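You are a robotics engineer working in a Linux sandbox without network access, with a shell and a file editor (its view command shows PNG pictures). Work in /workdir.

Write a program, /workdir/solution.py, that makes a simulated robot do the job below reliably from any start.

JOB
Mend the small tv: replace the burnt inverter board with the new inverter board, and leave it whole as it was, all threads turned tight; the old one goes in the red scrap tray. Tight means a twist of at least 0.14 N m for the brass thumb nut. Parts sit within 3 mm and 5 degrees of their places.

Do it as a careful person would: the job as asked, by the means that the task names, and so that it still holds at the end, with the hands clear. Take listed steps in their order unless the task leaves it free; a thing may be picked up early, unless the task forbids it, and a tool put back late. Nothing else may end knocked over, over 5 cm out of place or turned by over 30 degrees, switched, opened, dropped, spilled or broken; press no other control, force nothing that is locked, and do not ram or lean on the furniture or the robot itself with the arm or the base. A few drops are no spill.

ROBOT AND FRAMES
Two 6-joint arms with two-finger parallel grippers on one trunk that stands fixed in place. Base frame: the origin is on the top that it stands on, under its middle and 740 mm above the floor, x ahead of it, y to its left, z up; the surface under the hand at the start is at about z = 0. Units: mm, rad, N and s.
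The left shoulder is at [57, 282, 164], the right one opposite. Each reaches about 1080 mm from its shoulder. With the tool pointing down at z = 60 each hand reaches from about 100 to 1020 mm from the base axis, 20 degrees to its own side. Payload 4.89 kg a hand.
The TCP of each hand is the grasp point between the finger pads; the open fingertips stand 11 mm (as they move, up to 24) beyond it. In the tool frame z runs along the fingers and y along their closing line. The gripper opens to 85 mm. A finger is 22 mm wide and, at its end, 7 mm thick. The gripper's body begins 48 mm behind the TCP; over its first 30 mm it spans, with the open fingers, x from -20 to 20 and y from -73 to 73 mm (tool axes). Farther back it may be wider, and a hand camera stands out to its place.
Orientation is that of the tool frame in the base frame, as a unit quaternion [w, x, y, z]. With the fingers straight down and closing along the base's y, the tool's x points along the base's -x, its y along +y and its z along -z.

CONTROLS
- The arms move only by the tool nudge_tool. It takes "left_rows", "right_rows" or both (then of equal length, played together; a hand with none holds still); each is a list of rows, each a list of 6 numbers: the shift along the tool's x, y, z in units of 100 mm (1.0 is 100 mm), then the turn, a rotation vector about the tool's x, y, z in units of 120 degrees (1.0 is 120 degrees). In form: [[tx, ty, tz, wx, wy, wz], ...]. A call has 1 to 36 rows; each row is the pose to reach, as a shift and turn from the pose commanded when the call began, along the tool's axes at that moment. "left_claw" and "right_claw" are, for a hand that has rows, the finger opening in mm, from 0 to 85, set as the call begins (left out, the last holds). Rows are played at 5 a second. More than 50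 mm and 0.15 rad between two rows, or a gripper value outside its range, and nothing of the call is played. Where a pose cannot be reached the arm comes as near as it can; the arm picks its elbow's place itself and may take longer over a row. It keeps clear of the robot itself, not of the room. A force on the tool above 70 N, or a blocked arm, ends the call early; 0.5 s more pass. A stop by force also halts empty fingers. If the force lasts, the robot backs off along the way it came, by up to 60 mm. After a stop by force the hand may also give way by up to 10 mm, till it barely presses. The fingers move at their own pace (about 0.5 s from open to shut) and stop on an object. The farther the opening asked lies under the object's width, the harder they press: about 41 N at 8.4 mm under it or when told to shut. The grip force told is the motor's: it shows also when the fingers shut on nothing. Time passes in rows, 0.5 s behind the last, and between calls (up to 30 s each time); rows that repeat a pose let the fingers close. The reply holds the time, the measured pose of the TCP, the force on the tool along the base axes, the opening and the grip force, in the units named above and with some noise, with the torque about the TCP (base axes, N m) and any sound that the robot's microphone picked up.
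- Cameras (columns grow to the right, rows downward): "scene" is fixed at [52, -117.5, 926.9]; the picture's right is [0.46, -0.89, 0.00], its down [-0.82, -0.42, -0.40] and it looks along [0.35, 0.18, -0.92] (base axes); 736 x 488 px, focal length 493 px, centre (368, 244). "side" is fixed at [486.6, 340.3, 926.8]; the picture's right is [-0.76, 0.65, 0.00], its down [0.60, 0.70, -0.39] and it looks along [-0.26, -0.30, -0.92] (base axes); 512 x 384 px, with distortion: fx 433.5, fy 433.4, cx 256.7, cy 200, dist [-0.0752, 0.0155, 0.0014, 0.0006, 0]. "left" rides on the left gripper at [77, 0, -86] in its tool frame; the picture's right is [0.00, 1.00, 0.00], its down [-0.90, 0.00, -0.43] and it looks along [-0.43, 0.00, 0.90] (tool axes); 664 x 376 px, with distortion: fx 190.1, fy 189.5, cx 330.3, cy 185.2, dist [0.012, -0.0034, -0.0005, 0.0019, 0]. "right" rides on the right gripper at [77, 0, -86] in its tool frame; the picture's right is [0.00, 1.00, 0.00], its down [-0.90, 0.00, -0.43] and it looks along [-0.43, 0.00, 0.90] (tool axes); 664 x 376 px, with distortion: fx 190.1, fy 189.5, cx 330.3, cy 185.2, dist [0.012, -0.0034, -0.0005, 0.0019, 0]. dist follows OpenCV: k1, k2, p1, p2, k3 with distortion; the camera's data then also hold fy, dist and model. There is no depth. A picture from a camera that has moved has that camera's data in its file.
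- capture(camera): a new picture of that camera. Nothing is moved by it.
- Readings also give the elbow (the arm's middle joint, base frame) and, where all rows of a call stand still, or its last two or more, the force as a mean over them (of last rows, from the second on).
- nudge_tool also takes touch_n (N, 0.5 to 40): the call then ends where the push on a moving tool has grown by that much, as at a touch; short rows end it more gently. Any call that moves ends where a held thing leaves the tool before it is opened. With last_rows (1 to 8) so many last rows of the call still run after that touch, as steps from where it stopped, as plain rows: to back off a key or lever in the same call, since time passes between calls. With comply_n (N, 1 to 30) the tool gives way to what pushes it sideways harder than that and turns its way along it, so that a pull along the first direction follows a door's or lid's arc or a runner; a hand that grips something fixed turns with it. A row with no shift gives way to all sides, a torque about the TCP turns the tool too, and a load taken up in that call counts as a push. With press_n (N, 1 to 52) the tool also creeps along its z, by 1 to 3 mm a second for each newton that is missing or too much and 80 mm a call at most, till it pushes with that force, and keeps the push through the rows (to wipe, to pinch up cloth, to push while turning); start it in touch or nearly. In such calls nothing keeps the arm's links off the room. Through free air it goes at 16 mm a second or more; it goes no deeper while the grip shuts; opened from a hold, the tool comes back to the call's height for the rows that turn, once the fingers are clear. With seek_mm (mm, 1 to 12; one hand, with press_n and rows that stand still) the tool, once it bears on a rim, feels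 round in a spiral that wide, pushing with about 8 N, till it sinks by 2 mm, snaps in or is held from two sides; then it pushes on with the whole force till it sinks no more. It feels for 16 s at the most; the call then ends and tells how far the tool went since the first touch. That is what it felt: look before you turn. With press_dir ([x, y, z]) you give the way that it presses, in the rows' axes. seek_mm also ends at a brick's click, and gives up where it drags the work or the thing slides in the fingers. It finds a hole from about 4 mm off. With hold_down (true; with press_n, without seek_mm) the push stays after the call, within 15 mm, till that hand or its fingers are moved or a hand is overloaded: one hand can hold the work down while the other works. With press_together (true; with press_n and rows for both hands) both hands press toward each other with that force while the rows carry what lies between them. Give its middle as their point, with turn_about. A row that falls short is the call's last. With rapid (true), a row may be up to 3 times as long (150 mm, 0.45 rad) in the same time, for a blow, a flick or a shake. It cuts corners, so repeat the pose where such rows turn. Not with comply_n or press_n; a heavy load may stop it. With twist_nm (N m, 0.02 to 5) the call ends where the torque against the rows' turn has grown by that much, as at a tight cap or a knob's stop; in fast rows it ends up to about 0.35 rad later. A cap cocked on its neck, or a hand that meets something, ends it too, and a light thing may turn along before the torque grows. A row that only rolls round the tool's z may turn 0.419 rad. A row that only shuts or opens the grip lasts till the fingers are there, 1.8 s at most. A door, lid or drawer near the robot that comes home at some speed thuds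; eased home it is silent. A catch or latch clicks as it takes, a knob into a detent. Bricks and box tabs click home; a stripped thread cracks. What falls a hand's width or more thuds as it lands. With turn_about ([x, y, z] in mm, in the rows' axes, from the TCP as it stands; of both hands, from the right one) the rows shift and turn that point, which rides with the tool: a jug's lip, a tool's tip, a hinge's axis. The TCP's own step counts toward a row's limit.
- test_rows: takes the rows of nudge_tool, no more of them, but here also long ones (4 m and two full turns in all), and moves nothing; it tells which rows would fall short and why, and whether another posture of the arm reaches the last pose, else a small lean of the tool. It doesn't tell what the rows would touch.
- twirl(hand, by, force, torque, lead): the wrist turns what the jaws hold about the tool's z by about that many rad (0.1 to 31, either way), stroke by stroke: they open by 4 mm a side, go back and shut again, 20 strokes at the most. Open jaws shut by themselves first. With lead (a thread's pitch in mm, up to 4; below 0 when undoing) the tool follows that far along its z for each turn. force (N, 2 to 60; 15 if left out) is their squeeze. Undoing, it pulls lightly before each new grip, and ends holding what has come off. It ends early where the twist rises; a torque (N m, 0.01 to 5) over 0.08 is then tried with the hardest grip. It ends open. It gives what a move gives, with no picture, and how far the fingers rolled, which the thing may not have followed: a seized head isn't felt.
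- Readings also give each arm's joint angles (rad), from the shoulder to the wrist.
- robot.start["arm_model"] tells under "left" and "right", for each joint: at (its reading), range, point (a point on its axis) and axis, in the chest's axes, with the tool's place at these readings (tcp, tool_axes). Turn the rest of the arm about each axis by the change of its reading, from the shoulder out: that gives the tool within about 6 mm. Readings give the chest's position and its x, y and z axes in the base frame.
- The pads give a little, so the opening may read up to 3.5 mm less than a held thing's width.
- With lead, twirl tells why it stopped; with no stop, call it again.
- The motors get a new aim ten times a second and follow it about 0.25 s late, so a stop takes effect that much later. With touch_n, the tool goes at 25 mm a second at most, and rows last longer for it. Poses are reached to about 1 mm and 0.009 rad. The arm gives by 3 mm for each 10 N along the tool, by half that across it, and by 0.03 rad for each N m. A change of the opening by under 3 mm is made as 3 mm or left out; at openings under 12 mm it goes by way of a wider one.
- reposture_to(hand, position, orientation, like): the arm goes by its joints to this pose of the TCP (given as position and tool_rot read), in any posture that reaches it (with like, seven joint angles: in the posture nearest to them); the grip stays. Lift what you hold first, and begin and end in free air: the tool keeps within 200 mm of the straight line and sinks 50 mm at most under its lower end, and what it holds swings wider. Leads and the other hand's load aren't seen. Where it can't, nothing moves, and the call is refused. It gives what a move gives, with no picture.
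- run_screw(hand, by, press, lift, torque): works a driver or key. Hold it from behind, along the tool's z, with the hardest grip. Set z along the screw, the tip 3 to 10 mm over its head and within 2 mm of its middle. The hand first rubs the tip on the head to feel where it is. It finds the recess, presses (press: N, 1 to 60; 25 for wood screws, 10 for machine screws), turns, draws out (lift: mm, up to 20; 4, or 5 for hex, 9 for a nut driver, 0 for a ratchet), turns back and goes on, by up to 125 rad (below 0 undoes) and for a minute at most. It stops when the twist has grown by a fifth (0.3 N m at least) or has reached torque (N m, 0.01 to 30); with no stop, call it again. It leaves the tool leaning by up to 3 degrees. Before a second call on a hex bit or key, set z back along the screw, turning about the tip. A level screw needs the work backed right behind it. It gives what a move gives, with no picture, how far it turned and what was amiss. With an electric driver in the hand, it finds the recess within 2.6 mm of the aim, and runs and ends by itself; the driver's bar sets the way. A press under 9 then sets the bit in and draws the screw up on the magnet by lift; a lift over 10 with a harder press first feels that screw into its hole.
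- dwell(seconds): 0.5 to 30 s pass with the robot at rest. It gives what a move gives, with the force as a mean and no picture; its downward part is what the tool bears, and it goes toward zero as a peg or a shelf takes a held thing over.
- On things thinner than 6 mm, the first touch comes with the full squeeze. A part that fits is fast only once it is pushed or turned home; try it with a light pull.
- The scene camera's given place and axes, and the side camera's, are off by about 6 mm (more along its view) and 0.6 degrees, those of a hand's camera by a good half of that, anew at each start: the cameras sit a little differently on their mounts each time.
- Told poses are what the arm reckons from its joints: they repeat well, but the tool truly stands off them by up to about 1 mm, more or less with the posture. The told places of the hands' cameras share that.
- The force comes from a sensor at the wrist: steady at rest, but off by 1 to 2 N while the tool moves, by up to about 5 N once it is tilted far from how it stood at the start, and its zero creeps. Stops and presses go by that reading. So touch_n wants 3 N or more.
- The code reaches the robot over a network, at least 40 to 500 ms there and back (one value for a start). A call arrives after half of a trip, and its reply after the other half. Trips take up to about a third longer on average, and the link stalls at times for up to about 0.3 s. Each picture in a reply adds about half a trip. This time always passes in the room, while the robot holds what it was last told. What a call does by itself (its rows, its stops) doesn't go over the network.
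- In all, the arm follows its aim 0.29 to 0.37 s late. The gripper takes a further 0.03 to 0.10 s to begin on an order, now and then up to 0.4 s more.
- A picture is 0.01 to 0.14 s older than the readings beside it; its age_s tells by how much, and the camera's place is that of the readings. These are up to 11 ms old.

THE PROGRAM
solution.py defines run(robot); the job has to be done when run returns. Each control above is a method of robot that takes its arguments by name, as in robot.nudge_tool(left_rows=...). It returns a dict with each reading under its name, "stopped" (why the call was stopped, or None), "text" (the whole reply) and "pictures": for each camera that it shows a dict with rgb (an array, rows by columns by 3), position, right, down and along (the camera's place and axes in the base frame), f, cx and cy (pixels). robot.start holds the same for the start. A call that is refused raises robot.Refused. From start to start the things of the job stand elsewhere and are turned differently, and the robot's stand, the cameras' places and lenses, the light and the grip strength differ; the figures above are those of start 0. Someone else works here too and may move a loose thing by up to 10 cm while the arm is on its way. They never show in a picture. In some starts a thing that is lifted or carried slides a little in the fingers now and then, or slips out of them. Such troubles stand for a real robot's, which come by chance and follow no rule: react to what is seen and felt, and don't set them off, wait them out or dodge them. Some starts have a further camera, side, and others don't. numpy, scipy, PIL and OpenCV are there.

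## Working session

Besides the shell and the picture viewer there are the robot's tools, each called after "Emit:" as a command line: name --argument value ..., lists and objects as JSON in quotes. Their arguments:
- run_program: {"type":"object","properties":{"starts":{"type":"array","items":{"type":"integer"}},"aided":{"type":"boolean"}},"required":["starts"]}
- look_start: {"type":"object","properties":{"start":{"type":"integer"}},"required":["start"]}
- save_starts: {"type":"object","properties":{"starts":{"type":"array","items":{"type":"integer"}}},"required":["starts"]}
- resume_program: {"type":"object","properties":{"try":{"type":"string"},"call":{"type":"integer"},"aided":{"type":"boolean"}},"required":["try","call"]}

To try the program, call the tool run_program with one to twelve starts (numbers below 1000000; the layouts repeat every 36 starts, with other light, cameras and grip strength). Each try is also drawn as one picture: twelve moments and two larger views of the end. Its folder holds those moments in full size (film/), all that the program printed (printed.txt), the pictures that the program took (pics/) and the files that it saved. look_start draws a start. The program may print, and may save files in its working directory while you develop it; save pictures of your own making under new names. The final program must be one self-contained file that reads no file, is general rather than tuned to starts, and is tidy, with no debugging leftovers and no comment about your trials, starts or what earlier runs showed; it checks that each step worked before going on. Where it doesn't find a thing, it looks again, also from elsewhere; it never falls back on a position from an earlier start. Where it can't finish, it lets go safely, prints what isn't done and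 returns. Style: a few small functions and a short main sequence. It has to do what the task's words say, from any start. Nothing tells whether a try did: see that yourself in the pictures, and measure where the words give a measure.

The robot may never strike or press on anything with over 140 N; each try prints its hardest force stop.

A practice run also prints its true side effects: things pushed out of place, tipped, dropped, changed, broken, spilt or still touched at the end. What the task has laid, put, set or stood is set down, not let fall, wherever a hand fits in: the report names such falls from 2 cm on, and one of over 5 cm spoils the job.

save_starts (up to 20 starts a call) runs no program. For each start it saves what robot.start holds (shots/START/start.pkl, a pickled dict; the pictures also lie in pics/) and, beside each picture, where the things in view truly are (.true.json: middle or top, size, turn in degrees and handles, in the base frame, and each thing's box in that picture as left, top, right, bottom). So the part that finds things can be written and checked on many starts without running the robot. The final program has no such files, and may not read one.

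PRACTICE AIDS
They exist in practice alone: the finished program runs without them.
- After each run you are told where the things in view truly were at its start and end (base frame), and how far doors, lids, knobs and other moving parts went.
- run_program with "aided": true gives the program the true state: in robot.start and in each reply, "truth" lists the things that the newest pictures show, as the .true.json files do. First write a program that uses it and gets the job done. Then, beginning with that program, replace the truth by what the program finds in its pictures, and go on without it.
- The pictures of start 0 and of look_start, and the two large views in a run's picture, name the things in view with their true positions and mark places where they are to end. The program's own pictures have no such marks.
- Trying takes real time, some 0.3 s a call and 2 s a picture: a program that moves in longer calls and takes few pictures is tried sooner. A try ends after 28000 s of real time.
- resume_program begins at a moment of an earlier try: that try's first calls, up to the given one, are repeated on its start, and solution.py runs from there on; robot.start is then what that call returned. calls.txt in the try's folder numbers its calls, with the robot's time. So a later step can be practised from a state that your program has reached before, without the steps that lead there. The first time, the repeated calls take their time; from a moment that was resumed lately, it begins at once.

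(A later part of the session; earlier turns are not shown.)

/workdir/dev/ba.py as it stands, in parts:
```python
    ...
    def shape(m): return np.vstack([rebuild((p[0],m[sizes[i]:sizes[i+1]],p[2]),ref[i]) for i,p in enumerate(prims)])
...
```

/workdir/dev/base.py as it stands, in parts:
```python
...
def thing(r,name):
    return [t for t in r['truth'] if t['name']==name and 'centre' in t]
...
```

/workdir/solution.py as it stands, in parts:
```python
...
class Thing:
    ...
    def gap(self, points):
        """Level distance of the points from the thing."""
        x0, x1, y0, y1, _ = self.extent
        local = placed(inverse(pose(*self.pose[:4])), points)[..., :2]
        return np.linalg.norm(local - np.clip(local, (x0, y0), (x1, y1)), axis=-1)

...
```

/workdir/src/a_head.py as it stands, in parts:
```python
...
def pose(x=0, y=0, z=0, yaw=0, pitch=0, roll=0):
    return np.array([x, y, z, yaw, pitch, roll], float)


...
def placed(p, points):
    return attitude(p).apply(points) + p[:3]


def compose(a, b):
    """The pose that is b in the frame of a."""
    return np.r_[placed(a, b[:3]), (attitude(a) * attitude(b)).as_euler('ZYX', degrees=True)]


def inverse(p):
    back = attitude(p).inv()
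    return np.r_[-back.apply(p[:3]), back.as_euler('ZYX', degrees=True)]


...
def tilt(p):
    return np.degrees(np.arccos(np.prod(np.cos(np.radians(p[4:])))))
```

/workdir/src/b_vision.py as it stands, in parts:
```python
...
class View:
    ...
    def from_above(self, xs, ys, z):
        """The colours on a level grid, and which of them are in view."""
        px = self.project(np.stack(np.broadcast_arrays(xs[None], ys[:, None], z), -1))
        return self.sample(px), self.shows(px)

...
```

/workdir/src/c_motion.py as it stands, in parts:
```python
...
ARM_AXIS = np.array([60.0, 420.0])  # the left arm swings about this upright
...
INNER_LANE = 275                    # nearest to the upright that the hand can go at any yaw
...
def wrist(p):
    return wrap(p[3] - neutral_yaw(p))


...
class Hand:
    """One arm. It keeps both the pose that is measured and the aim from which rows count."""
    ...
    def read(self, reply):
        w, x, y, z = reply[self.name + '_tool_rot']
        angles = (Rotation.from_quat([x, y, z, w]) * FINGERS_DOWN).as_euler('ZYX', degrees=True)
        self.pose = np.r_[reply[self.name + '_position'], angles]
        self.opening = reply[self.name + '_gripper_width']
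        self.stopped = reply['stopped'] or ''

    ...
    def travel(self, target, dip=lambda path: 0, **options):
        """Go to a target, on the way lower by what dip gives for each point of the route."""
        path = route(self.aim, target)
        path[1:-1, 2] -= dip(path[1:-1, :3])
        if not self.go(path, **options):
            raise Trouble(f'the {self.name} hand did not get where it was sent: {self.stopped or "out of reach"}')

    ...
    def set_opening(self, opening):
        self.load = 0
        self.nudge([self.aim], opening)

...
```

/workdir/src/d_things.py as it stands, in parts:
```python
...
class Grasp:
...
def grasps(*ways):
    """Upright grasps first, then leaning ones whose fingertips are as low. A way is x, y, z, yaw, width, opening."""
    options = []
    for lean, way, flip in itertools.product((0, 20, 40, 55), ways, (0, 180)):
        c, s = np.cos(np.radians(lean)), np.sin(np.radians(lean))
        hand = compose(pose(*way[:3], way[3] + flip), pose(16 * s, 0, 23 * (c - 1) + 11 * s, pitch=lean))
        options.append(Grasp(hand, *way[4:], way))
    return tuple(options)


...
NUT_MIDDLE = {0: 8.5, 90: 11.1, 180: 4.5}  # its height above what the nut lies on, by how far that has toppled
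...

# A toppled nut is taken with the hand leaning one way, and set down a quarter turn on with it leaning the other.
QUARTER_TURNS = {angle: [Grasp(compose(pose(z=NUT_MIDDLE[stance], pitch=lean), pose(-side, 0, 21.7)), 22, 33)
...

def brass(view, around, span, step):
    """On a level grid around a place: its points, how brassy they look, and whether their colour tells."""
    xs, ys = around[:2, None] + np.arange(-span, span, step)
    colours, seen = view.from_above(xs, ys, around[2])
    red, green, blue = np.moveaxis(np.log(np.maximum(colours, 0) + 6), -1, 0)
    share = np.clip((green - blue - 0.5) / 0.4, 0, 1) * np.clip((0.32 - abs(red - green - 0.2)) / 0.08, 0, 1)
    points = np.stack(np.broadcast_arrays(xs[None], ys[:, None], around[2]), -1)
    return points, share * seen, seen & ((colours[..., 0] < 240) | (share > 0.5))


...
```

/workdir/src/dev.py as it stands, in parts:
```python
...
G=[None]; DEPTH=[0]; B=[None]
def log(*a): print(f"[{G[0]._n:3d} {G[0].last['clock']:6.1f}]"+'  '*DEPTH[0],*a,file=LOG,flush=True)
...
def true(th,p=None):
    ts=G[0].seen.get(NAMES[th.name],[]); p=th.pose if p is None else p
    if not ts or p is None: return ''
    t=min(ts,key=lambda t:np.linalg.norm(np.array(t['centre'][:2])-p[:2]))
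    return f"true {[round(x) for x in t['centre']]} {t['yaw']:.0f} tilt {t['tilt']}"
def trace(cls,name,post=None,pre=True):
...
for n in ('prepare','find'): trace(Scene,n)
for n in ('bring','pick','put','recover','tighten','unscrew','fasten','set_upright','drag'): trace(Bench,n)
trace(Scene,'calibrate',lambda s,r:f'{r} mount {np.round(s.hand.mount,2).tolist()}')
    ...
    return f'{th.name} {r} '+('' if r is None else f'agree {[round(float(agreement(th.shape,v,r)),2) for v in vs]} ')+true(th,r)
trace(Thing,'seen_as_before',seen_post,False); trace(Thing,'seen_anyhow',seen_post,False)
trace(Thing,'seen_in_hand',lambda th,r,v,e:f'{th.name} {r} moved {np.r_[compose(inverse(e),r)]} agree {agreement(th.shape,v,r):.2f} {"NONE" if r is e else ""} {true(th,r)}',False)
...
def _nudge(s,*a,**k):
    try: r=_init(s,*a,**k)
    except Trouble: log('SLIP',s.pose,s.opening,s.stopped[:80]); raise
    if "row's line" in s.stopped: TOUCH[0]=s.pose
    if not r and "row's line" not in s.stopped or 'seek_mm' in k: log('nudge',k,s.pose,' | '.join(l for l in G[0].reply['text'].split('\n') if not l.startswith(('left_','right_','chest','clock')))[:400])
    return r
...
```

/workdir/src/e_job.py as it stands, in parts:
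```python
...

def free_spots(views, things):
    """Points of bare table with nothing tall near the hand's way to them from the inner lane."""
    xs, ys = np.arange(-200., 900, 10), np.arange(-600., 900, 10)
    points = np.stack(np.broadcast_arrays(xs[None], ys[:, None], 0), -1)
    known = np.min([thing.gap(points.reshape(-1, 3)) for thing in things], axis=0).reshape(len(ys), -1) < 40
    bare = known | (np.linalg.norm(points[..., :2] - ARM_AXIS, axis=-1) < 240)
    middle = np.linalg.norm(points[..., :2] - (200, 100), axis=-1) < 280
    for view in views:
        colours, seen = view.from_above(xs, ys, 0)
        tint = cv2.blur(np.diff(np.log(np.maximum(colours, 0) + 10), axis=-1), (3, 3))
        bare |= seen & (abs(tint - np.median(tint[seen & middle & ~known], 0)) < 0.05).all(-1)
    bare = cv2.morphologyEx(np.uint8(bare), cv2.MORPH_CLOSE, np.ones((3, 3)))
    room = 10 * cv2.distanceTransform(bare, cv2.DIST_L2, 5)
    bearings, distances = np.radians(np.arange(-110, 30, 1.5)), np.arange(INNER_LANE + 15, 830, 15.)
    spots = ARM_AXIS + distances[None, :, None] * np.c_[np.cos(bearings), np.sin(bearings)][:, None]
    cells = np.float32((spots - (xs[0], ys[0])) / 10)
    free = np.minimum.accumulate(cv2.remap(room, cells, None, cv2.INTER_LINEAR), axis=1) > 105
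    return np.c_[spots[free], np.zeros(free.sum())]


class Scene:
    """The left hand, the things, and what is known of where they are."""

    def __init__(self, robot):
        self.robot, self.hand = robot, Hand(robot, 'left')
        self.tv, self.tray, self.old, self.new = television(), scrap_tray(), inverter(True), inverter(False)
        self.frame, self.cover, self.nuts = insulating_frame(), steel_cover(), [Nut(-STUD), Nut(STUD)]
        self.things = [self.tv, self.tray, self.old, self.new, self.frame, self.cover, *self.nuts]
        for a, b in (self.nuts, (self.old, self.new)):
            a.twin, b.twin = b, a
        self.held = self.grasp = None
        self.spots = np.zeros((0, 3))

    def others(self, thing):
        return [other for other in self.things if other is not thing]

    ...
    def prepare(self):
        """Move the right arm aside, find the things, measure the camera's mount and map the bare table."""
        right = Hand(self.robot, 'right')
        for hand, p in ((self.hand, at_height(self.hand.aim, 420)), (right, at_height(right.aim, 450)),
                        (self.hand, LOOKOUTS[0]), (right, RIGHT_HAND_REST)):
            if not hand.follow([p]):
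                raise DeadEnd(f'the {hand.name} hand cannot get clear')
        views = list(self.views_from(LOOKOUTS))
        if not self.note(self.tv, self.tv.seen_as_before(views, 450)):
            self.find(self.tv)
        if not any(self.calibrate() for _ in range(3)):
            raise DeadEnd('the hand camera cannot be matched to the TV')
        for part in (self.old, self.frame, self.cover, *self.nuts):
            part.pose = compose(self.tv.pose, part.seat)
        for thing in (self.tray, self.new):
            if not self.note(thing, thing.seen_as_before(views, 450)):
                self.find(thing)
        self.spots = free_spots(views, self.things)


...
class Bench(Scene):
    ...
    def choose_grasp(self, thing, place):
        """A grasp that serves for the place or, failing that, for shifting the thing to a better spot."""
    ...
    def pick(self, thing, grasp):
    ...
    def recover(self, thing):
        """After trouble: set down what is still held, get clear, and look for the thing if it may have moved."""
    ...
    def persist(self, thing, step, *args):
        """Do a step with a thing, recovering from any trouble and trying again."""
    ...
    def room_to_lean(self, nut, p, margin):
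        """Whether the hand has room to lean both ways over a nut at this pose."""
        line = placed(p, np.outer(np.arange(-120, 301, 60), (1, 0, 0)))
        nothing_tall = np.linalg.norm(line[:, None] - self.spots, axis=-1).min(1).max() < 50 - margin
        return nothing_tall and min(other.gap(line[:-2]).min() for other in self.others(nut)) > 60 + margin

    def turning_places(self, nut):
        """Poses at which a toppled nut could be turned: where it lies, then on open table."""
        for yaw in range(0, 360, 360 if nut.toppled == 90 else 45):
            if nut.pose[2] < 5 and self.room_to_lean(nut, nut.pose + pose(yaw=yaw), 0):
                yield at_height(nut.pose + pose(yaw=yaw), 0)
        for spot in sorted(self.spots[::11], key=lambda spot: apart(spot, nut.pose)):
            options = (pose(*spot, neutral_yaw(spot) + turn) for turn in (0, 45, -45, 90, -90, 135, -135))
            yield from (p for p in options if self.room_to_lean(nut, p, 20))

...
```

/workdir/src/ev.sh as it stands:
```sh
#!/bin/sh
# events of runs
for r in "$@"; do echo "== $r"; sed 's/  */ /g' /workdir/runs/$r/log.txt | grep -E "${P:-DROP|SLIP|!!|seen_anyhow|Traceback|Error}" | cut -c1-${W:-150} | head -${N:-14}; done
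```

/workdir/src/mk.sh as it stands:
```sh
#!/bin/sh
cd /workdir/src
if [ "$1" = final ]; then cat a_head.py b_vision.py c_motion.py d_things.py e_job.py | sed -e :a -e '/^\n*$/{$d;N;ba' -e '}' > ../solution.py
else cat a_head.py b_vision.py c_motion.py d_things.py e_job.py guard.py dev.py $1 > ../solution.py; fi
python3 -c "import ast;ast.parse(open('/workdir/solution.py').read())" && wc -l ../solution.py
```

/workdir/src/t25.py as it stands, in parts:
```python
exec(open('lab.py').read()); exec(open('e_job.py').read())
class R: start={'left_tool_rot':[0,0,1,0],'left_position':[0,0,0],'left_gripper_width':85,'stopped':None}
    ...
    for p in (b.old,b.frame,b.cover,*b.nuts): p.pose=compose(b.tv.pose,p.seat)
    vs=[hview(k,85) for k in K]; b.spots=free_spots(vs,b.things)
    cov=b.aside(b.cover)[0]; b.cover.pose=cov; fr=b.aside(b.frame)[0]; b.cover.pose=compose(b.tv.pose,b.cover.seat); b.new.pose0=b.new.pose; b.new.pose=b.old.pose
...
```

View /workdir/pics/z.png

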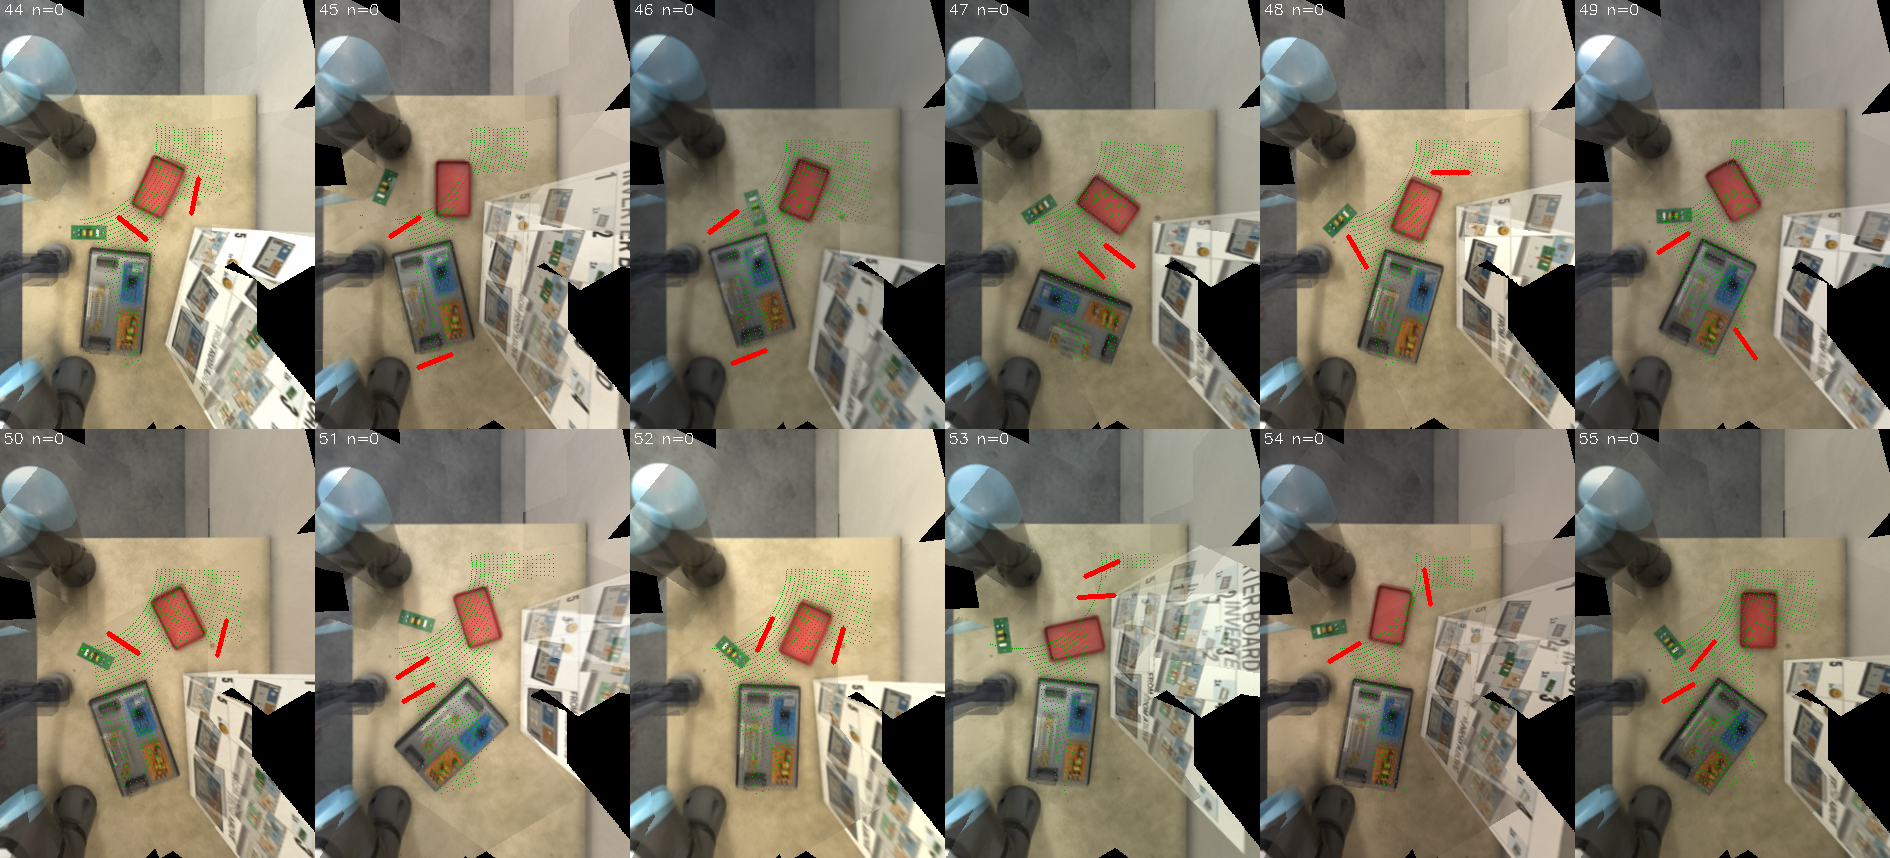

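```bash
cd /workdir/src; python3 - <<'E'
s=open('e_job.py').read()
a=s.index("def free_spots"); b=s.index("class Scene")
s=s[:a]+'''class Table:
    """A map of where the table is bare, but for the things of the job."""
    XS, YS = np.arange(-200., 900, 10), np.arange(-600., 900, 10)

    def __init__(self, views, things):
        points = np.stack(np.broadcast_arrays(self.XS[None], self.YS[:, None], 0), -1)
        known = np.min([thing.gap(points.reshape(-1, 3)) for thing in things], axis=0).reshape(points.shape[:2]) < 40
        bare = known | (np.linalg.norm(points[..., :2] - ARM_AXIS, axis=-1) < 240)
        middle = np.linalg.norm(points[..., :2] - (200, 100), axis=-1) < 280
        for view in views:
            colours, seen = view.from_above(self.XS, self.YS, 0)
            tint = cv2.blur(np.diff(np.log(np.maximum(colours, 0) + 10), axis=-1), (3, 3))
            bare |= seen & (abs(tint - np.median(tint[seen & middle & ~known], 0)) < 0.05).all(-1)
        bare = cv2.morphologyEx(np.uint8(bare), cv2.MORPH_CLOSE, np.ones((3, 3)))
        self.distances = 10 * cv2.distanceTransform(bare, cv2.DIST_L2, 5)

    def room(self, points):
        """How far rows of points are from the leaflet, the table's edge and all else that is unknown."""
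        cells = np.float32((points[..., :2] - (self.XS[0], self.YS[0])) / 10)
        return cv2.remap(self.distances, cells, None, cv2.INTER_LINEAR)

    def safe_spots(self):
        """Points with room all along the hand's way to them from the inner lane."""
        bearings, distances = np.radians(np.arange(-110, 30, 1.5)), np.arange(INNER_LANE + 15, 830, 15.)
        spots = ARM_AXIS + distances[None, :, None] * np.c_[np.cos(bearings), np.sin(bearings)][:, None]
        free = np.minimum.accumulate(self.room(spots), axis=1) > 105
        return np.c_[spots[free], np.zeros(free.sum())]


'''+s[b:]
s=s.replace("        self.spots = free_spots(views, self.things)\n","        self.table = Table(views, self.things)\n        self.spots = self.table.safe_spots()\n")
s=s.replace("        self.held = self.grasp = None\n","        self.held = self.grasp = self.table = None\n")
a=s.index("        line = placed(p, np.outer"); b=s.index("    def turning_places")
s=s[:a]+'''        along = np.arange(-140, 301, 40)
        line = placed(p, np.outer(along, (1, 0, 0)))
        gaps = [other.gap(line[abs(along) <= (220 if other is self.tv else 100)]) for other in self.others(nut)]
        return self.table.room(line[None]).min() > 65 + margin and np.hstack(gaps).min() > 45 + margin

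'''+s[b:]
s=s.replace("self.room_to_lean(nut, p, 20)","self.room_to_lean(nut, p, 12)").replace("self.spots[::11]","self.spots[::5]")
open('e_job.py','w').write(s)
E
sed -i 's/b.spots=free_spots(vs,b.things)/b.table=Table(vs,b.things); b.spots=b.table.safe_spots()/' t25.py; python3 t25.py
```

```text
44 4 5 [(135, 5)] 0.5
45 4 6 [(135, 6)] 0.4
46 4 0 [] 0.6
47 4 27 [(135, 11), (0, 9), (-45, 6), (-135, 1)] 0.6
48 4 16 [(135, 10), (-45, 4), (0, 2)] 0.5
49 4 7 [(135, 4), (-135, 2), (45, 1)] 0.6
50 4 12 [(45, 9), (90, 3)] 0.6
51 4 21 [(135, 17), (-45, 4)] 0.6
52 4 6 [(0, 2), (-45, 1), (135, 1), (90, 1), (45, 1)] 0.6
53 4 4 [(135, 4)] 0.3
54 4 9 [(135, 9)] 0.4
55 4 32 [(90, 11), (135, 8), (-90, 7), (45, 5), (-45, 1)] 0.6
```

View /workdir/pics/z.png

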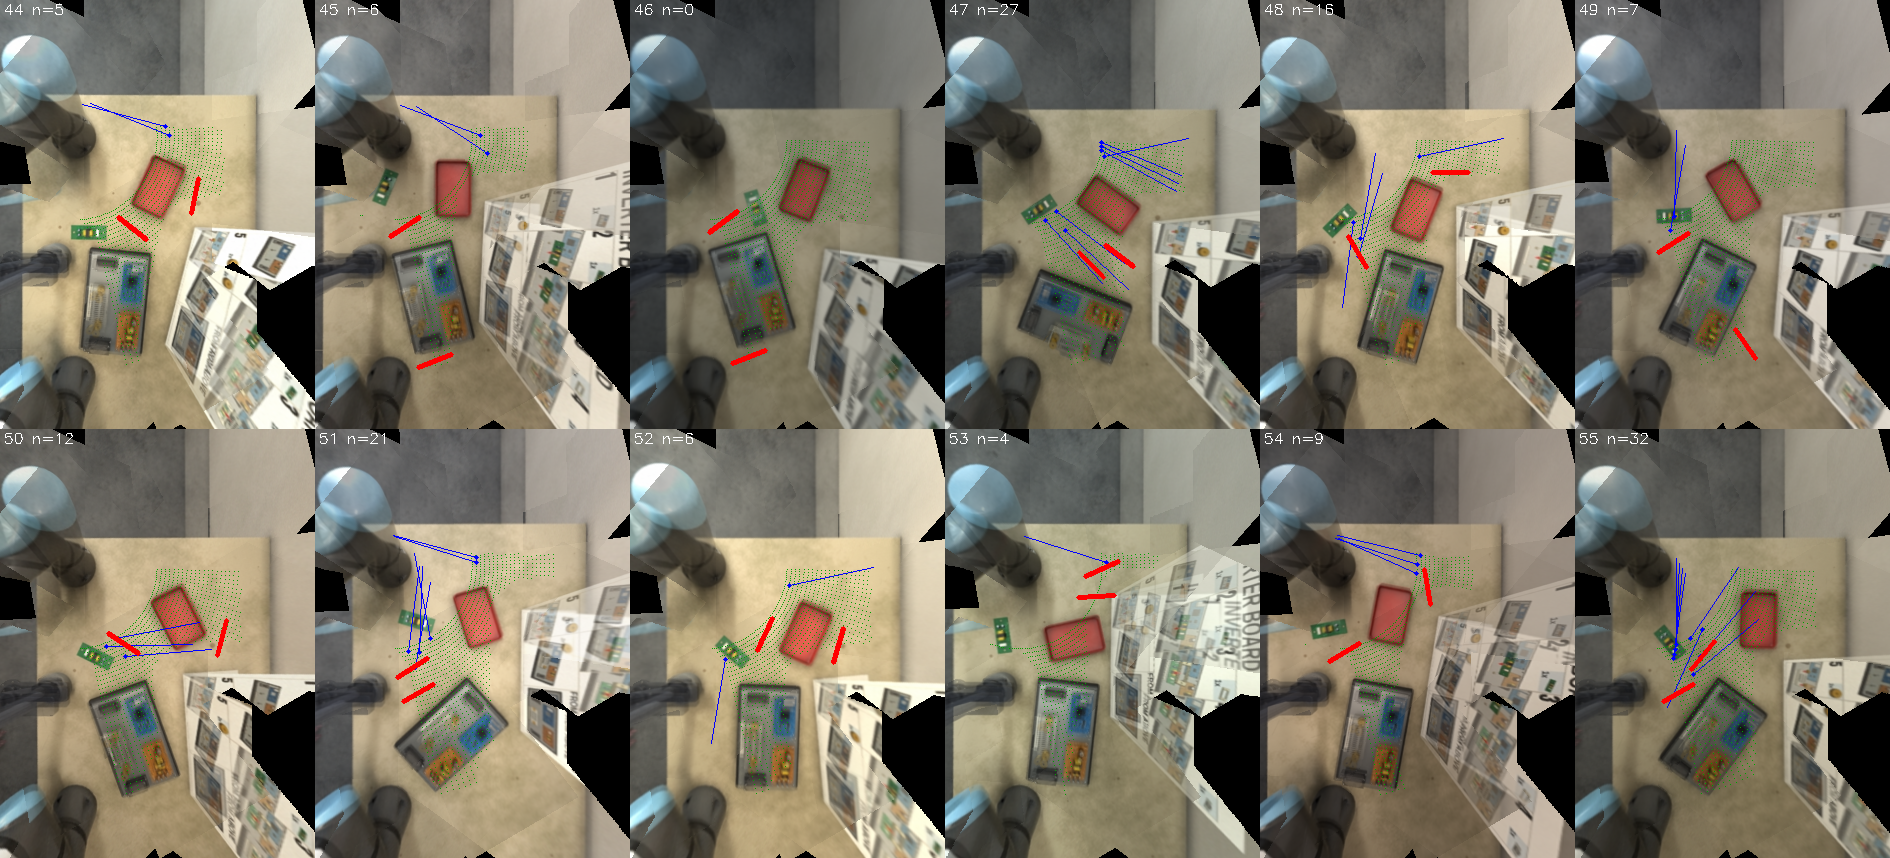

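```bash
cd /workdir; python3 - <<'E'
import cv2,glob,numpy as np
f=sorted(glob.glob('runs/020_start48/film/*.png')); print([cv2.imread(x).shape for x in f[:2]])
ims=[cv2.imread(f[i]) for i in (0,4,8)]+[cv2.imread(sorted(glob.glob('runs/020_start54/film/*.png'))[8])]
h,w=ims[0].shape[:2]; ims=[cv2.resize(i,(800,int(800*h/w))) for i in ims]
cv2.imwrite('pics/z.png',np.vstack([np.hstack(ims[:2]),np.hstack(ims[2:])]))
E
```

```text
[(400, 640, 3), (400, 640, 3)]
```

View /workdir/pics/z.png

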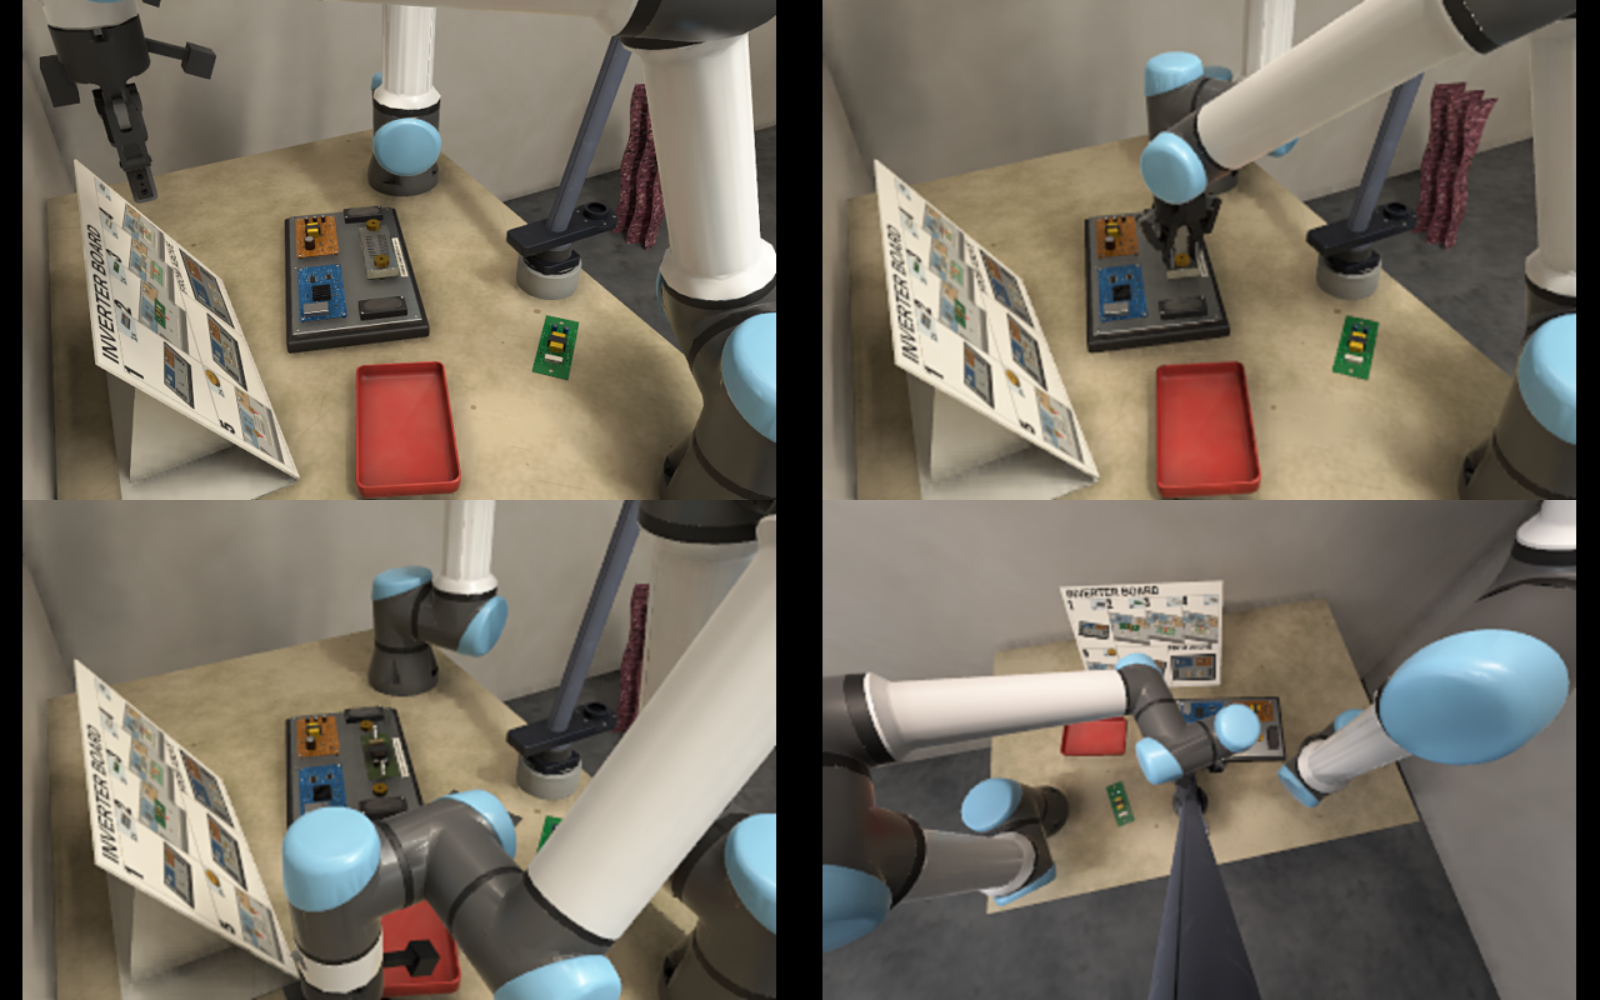

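```bash
cd /workdir/src; python3 - <<'E'
s=open('d_things.py').read()
a=s.index("# A toppled nut is taken"); b=s.index("def brass")
s=s[:a]+'''# A toppled nut is taken with the hand leaning one way, and set down nearly a quarter turn on with it leaning the
# other way. It is held so near to the fingers' ends that their corners stay off the table.
QUARTER_TURNS = {angle: [Grasp(compose(pose(z=NUT_MIDDLE[stance], pitch=lean), hold), 22, 33)
                         for stance, lean in ((angle, 41), (angle - 90, -41))]
                 for angle, hold in ((180, pose(-6.8, 0, 21.8)), (90, pose(1, 0, 20.7)))}


'''+s[b:]
s=s.replace("itertools.product((0, 20, 40, 55), ways, (0, 180))","itertools.product((0, 20, 35, 48), ways, (0, 180))")
open('d_things.py','w').write(s)
s=open('e_job.py').read()
a=s.index("        along = np.arange(-140"); b=s.index("    def turning_places")
s=s[:a]+'''        line = placed(p, np.outer(np.linspace(-215, 215, 11), (1, 0, 0)))
        gap = min(other.gap(line[2:-2]).min() for other in self.others(nut))
        return self.table.room(line[None]).min() > 45 + margin and gap > 30 + margin

'''+s[b:]
s=s.replace("for turn in (0, 45, -45, 90, -90, 135, -135))","for turn in range(-150, 151, 30))")
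s=s.replace("for yaw in range(0, 360, 360 if nut.toppled == 90 else 45):","for yaw in range(0, 360, 360 if nut.toppled == 90 else 15):")
open('e_job.py','w').write(s)
s=open('dev.py').read()
s=s.replace("'set_upright','drag'","'turn_up'")
s=s.replace("trace(Thing,'seen_as_before',seen_post,False); trace(Thing,'seen_anyhow',seen_post,False)",
"""trace(Thing,'seen_as_before',seen_post,False); trace(Thing,'examined',seen_post,False)
trace(Nut,'examined',lambda th,r,vs,a:f'{th.name} toppled {th.toppled} {r} views {len(vs)} {true(th,r)}',False)
trace(Nut,'seen_in_hand',lambda th,r,v,e:f'{th.name} {r} moved {np.r_[compose(inverse(e),r)]} {true(th,r)}',False)
_plain=plain_face
def plain_face(*a):
    r=_plain(*a)
    if not r: log('not plain')
    return r
_reach=Hand.can_reach; MISS=[0]
def can_reach(s,t):
    r=_reach(s,t)
    if not r and abs(t[4])>40: log('X no reach',t,f'wrist {wrist(t):.0f}',G[0].reply['text'][:150].replace('\\n',' '))
    return r
Hand.can_reach=can_reach""")
s=s.replace("""if not r and "row's line" not in s.stopped or 'seek_mm' in k:""","""if not r and ("row's line" not in s.stopped or k.get('touch_n')==10) or 'seek_mm' in k:""")
open('dev.py','w').write(s)
E
sed -i 's/seen_anyhow/examined/' ev.sh
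cat > dev4.py <<'E'
# practice only: let one nut fall on purpose, then fasten it again
def steps(b):
    def toss():
        rng=np.random.default_rng(int(abs(b.tv.pose[:2]).sum()*1000)); nut=b.nuts[rng.integers(2)]
        for i in range(4):
            g,_=b.choose_grasp(nut,b.aside); b.pick(nut,g)
            b.hand.travel(compose(b.tv.pose,pose(np.sign(nut.seat[0])*rng.uniform(60,92),rng.uniform(0,10),108))*(1,1,1,0,0,0)+pose(yaw=b.hand.aim[3]))
            b.hand.set_opening(28); b.hand.set_opening(14); log('DROP')
            b.recover(nut)
            if nut.toppled or tilt(nut.pose)>5: break
        b.persist(nut,b.fasten)
    return [('prepare',b.prepare),('toss',toss)]
E
python3 t25.py; ./mk.sh dev4.py
```

```text
44 4 30 [(-30, 8), (150, 8), (-150, 5), (30, 5), (0, 2), (-120, 1), (60, 1)] 0.8
45 4 14 [(-30, 5), (150, 5), (-60, 2), (120, 2)] 0.5
46 4 19 [(-30, 7), (150, 7), (-120, 2), (60, 2), (0, 1)] 0.9
47 4 140 [(0, 40), (-30, 36), (150, 36), (-60, 10), (120, 10), (-150, 4), (30, 4)] 0.9
48 4 88 [(-30, 25), (150, 25), (0, 14), (-60, 12), (120, 12)] 0.7
49 4 50 [(-30, 13), (150, 13), (-60, 11), (120, 11), (0, 2)] 0.8
50 4 35 [(-30, 6), (150, 6), (0, 5), (-60, 4), (120, 4), (-150, 3), (30, 3), (-90, 2), (90, 2)] 0.8
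51 4 132 [(-30, 32), (150, 32), (-60, 21), (120, 21), (0, 20), (-150, 2), (30, 2), (-90, 1), (90, 1)] 0.8
52 4 86 [(-30, 20), (150, 20), (0, 12), (-90, 10), (90, 10), (-60, 3), (120, 3), (-120, 3), (60, 3), (-150, 1), (30, 1)] 0.8
53 4 14 [(-30, 5), (150, 5), (0, 4)] 0.5
54 4 24 [(-30, 7), (150, 7), (-150, 3), (30, 3), (-120, 1), (60, 1), (-60, 1), (120, 1)] 0.5
55 4 148 [(-60, 26), (120, 26), (-90, 20), (90, 20), (-30, 18), (150, 18), (0, 16), (-150, 2), (30, 2)] 0.9
1220 ../solution.py
```

```bash
cd /workdir; ls; ls src; cat mk.sh; wc -l src/*.py solution.py
```

```text
dev
pics
runs
shots
solution.py
src
start0
summ.py
a_head.py
b_vision.py
brief.sh
c_motion.py
d_things.py
dev.py
dev2.py
dev3.py
dev4.py
ds.pkl
ds.py
e_job.py
ev.sh
guard.py
lab.py
m1.pkl
m2.pkl
mk.sh
nuts.pkl
old1
old2
t1.py
t10.py
t11.py
t12.py
t13.py
t14.py
t15.py
t16.py
t17.py
t18.py
t19.py
t2.py
t20.py
t21.py
t22.py
t23.py
t24.py
t25.py
t3.py
t4.py
t5.py
t6.py
t7.py
t8.py
t9.py
x1.py
x2.py
    64 src/a_head.py
   179 src/b_vision.py
   160 src/c_motion.py
   251 src/d_things.py
    78 src/dev.py
    12 src/dev2.py
    23 src/dev3.py
    12 src/dev4.py
    29 src/ds.py
   454 src/e_job.py
    22 src/guard.py
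    36 src/lab.py
    18 src/t1.py
     8 src/t10.py
    15 src/t11.py
    13 src/t12.py
    12 src/t13.py
    11 src/t14.py
    59 src/t15.py
    15 src/t16.py
    11 src/t17.py
    25 src/t18.py
    13 src/t19.py
    22 src/t2.py
     9 src/t20.py
    17 src/t21.py
    10 src/t22.py
    12 src/t23.py
    19 src/t24.py
    20 src/t25.py
    20 src/t3.py
    19 src/t4.py
    17 src/t5.py
    15 src/t6.py
    22 src/t7.py
    20 src/t8.py
    14 src/t9.py
    45 src/x1.py
    22 src/x2.py
  1220 solution.py
  3043 totalcat: mk.sh: No such file or directory
```

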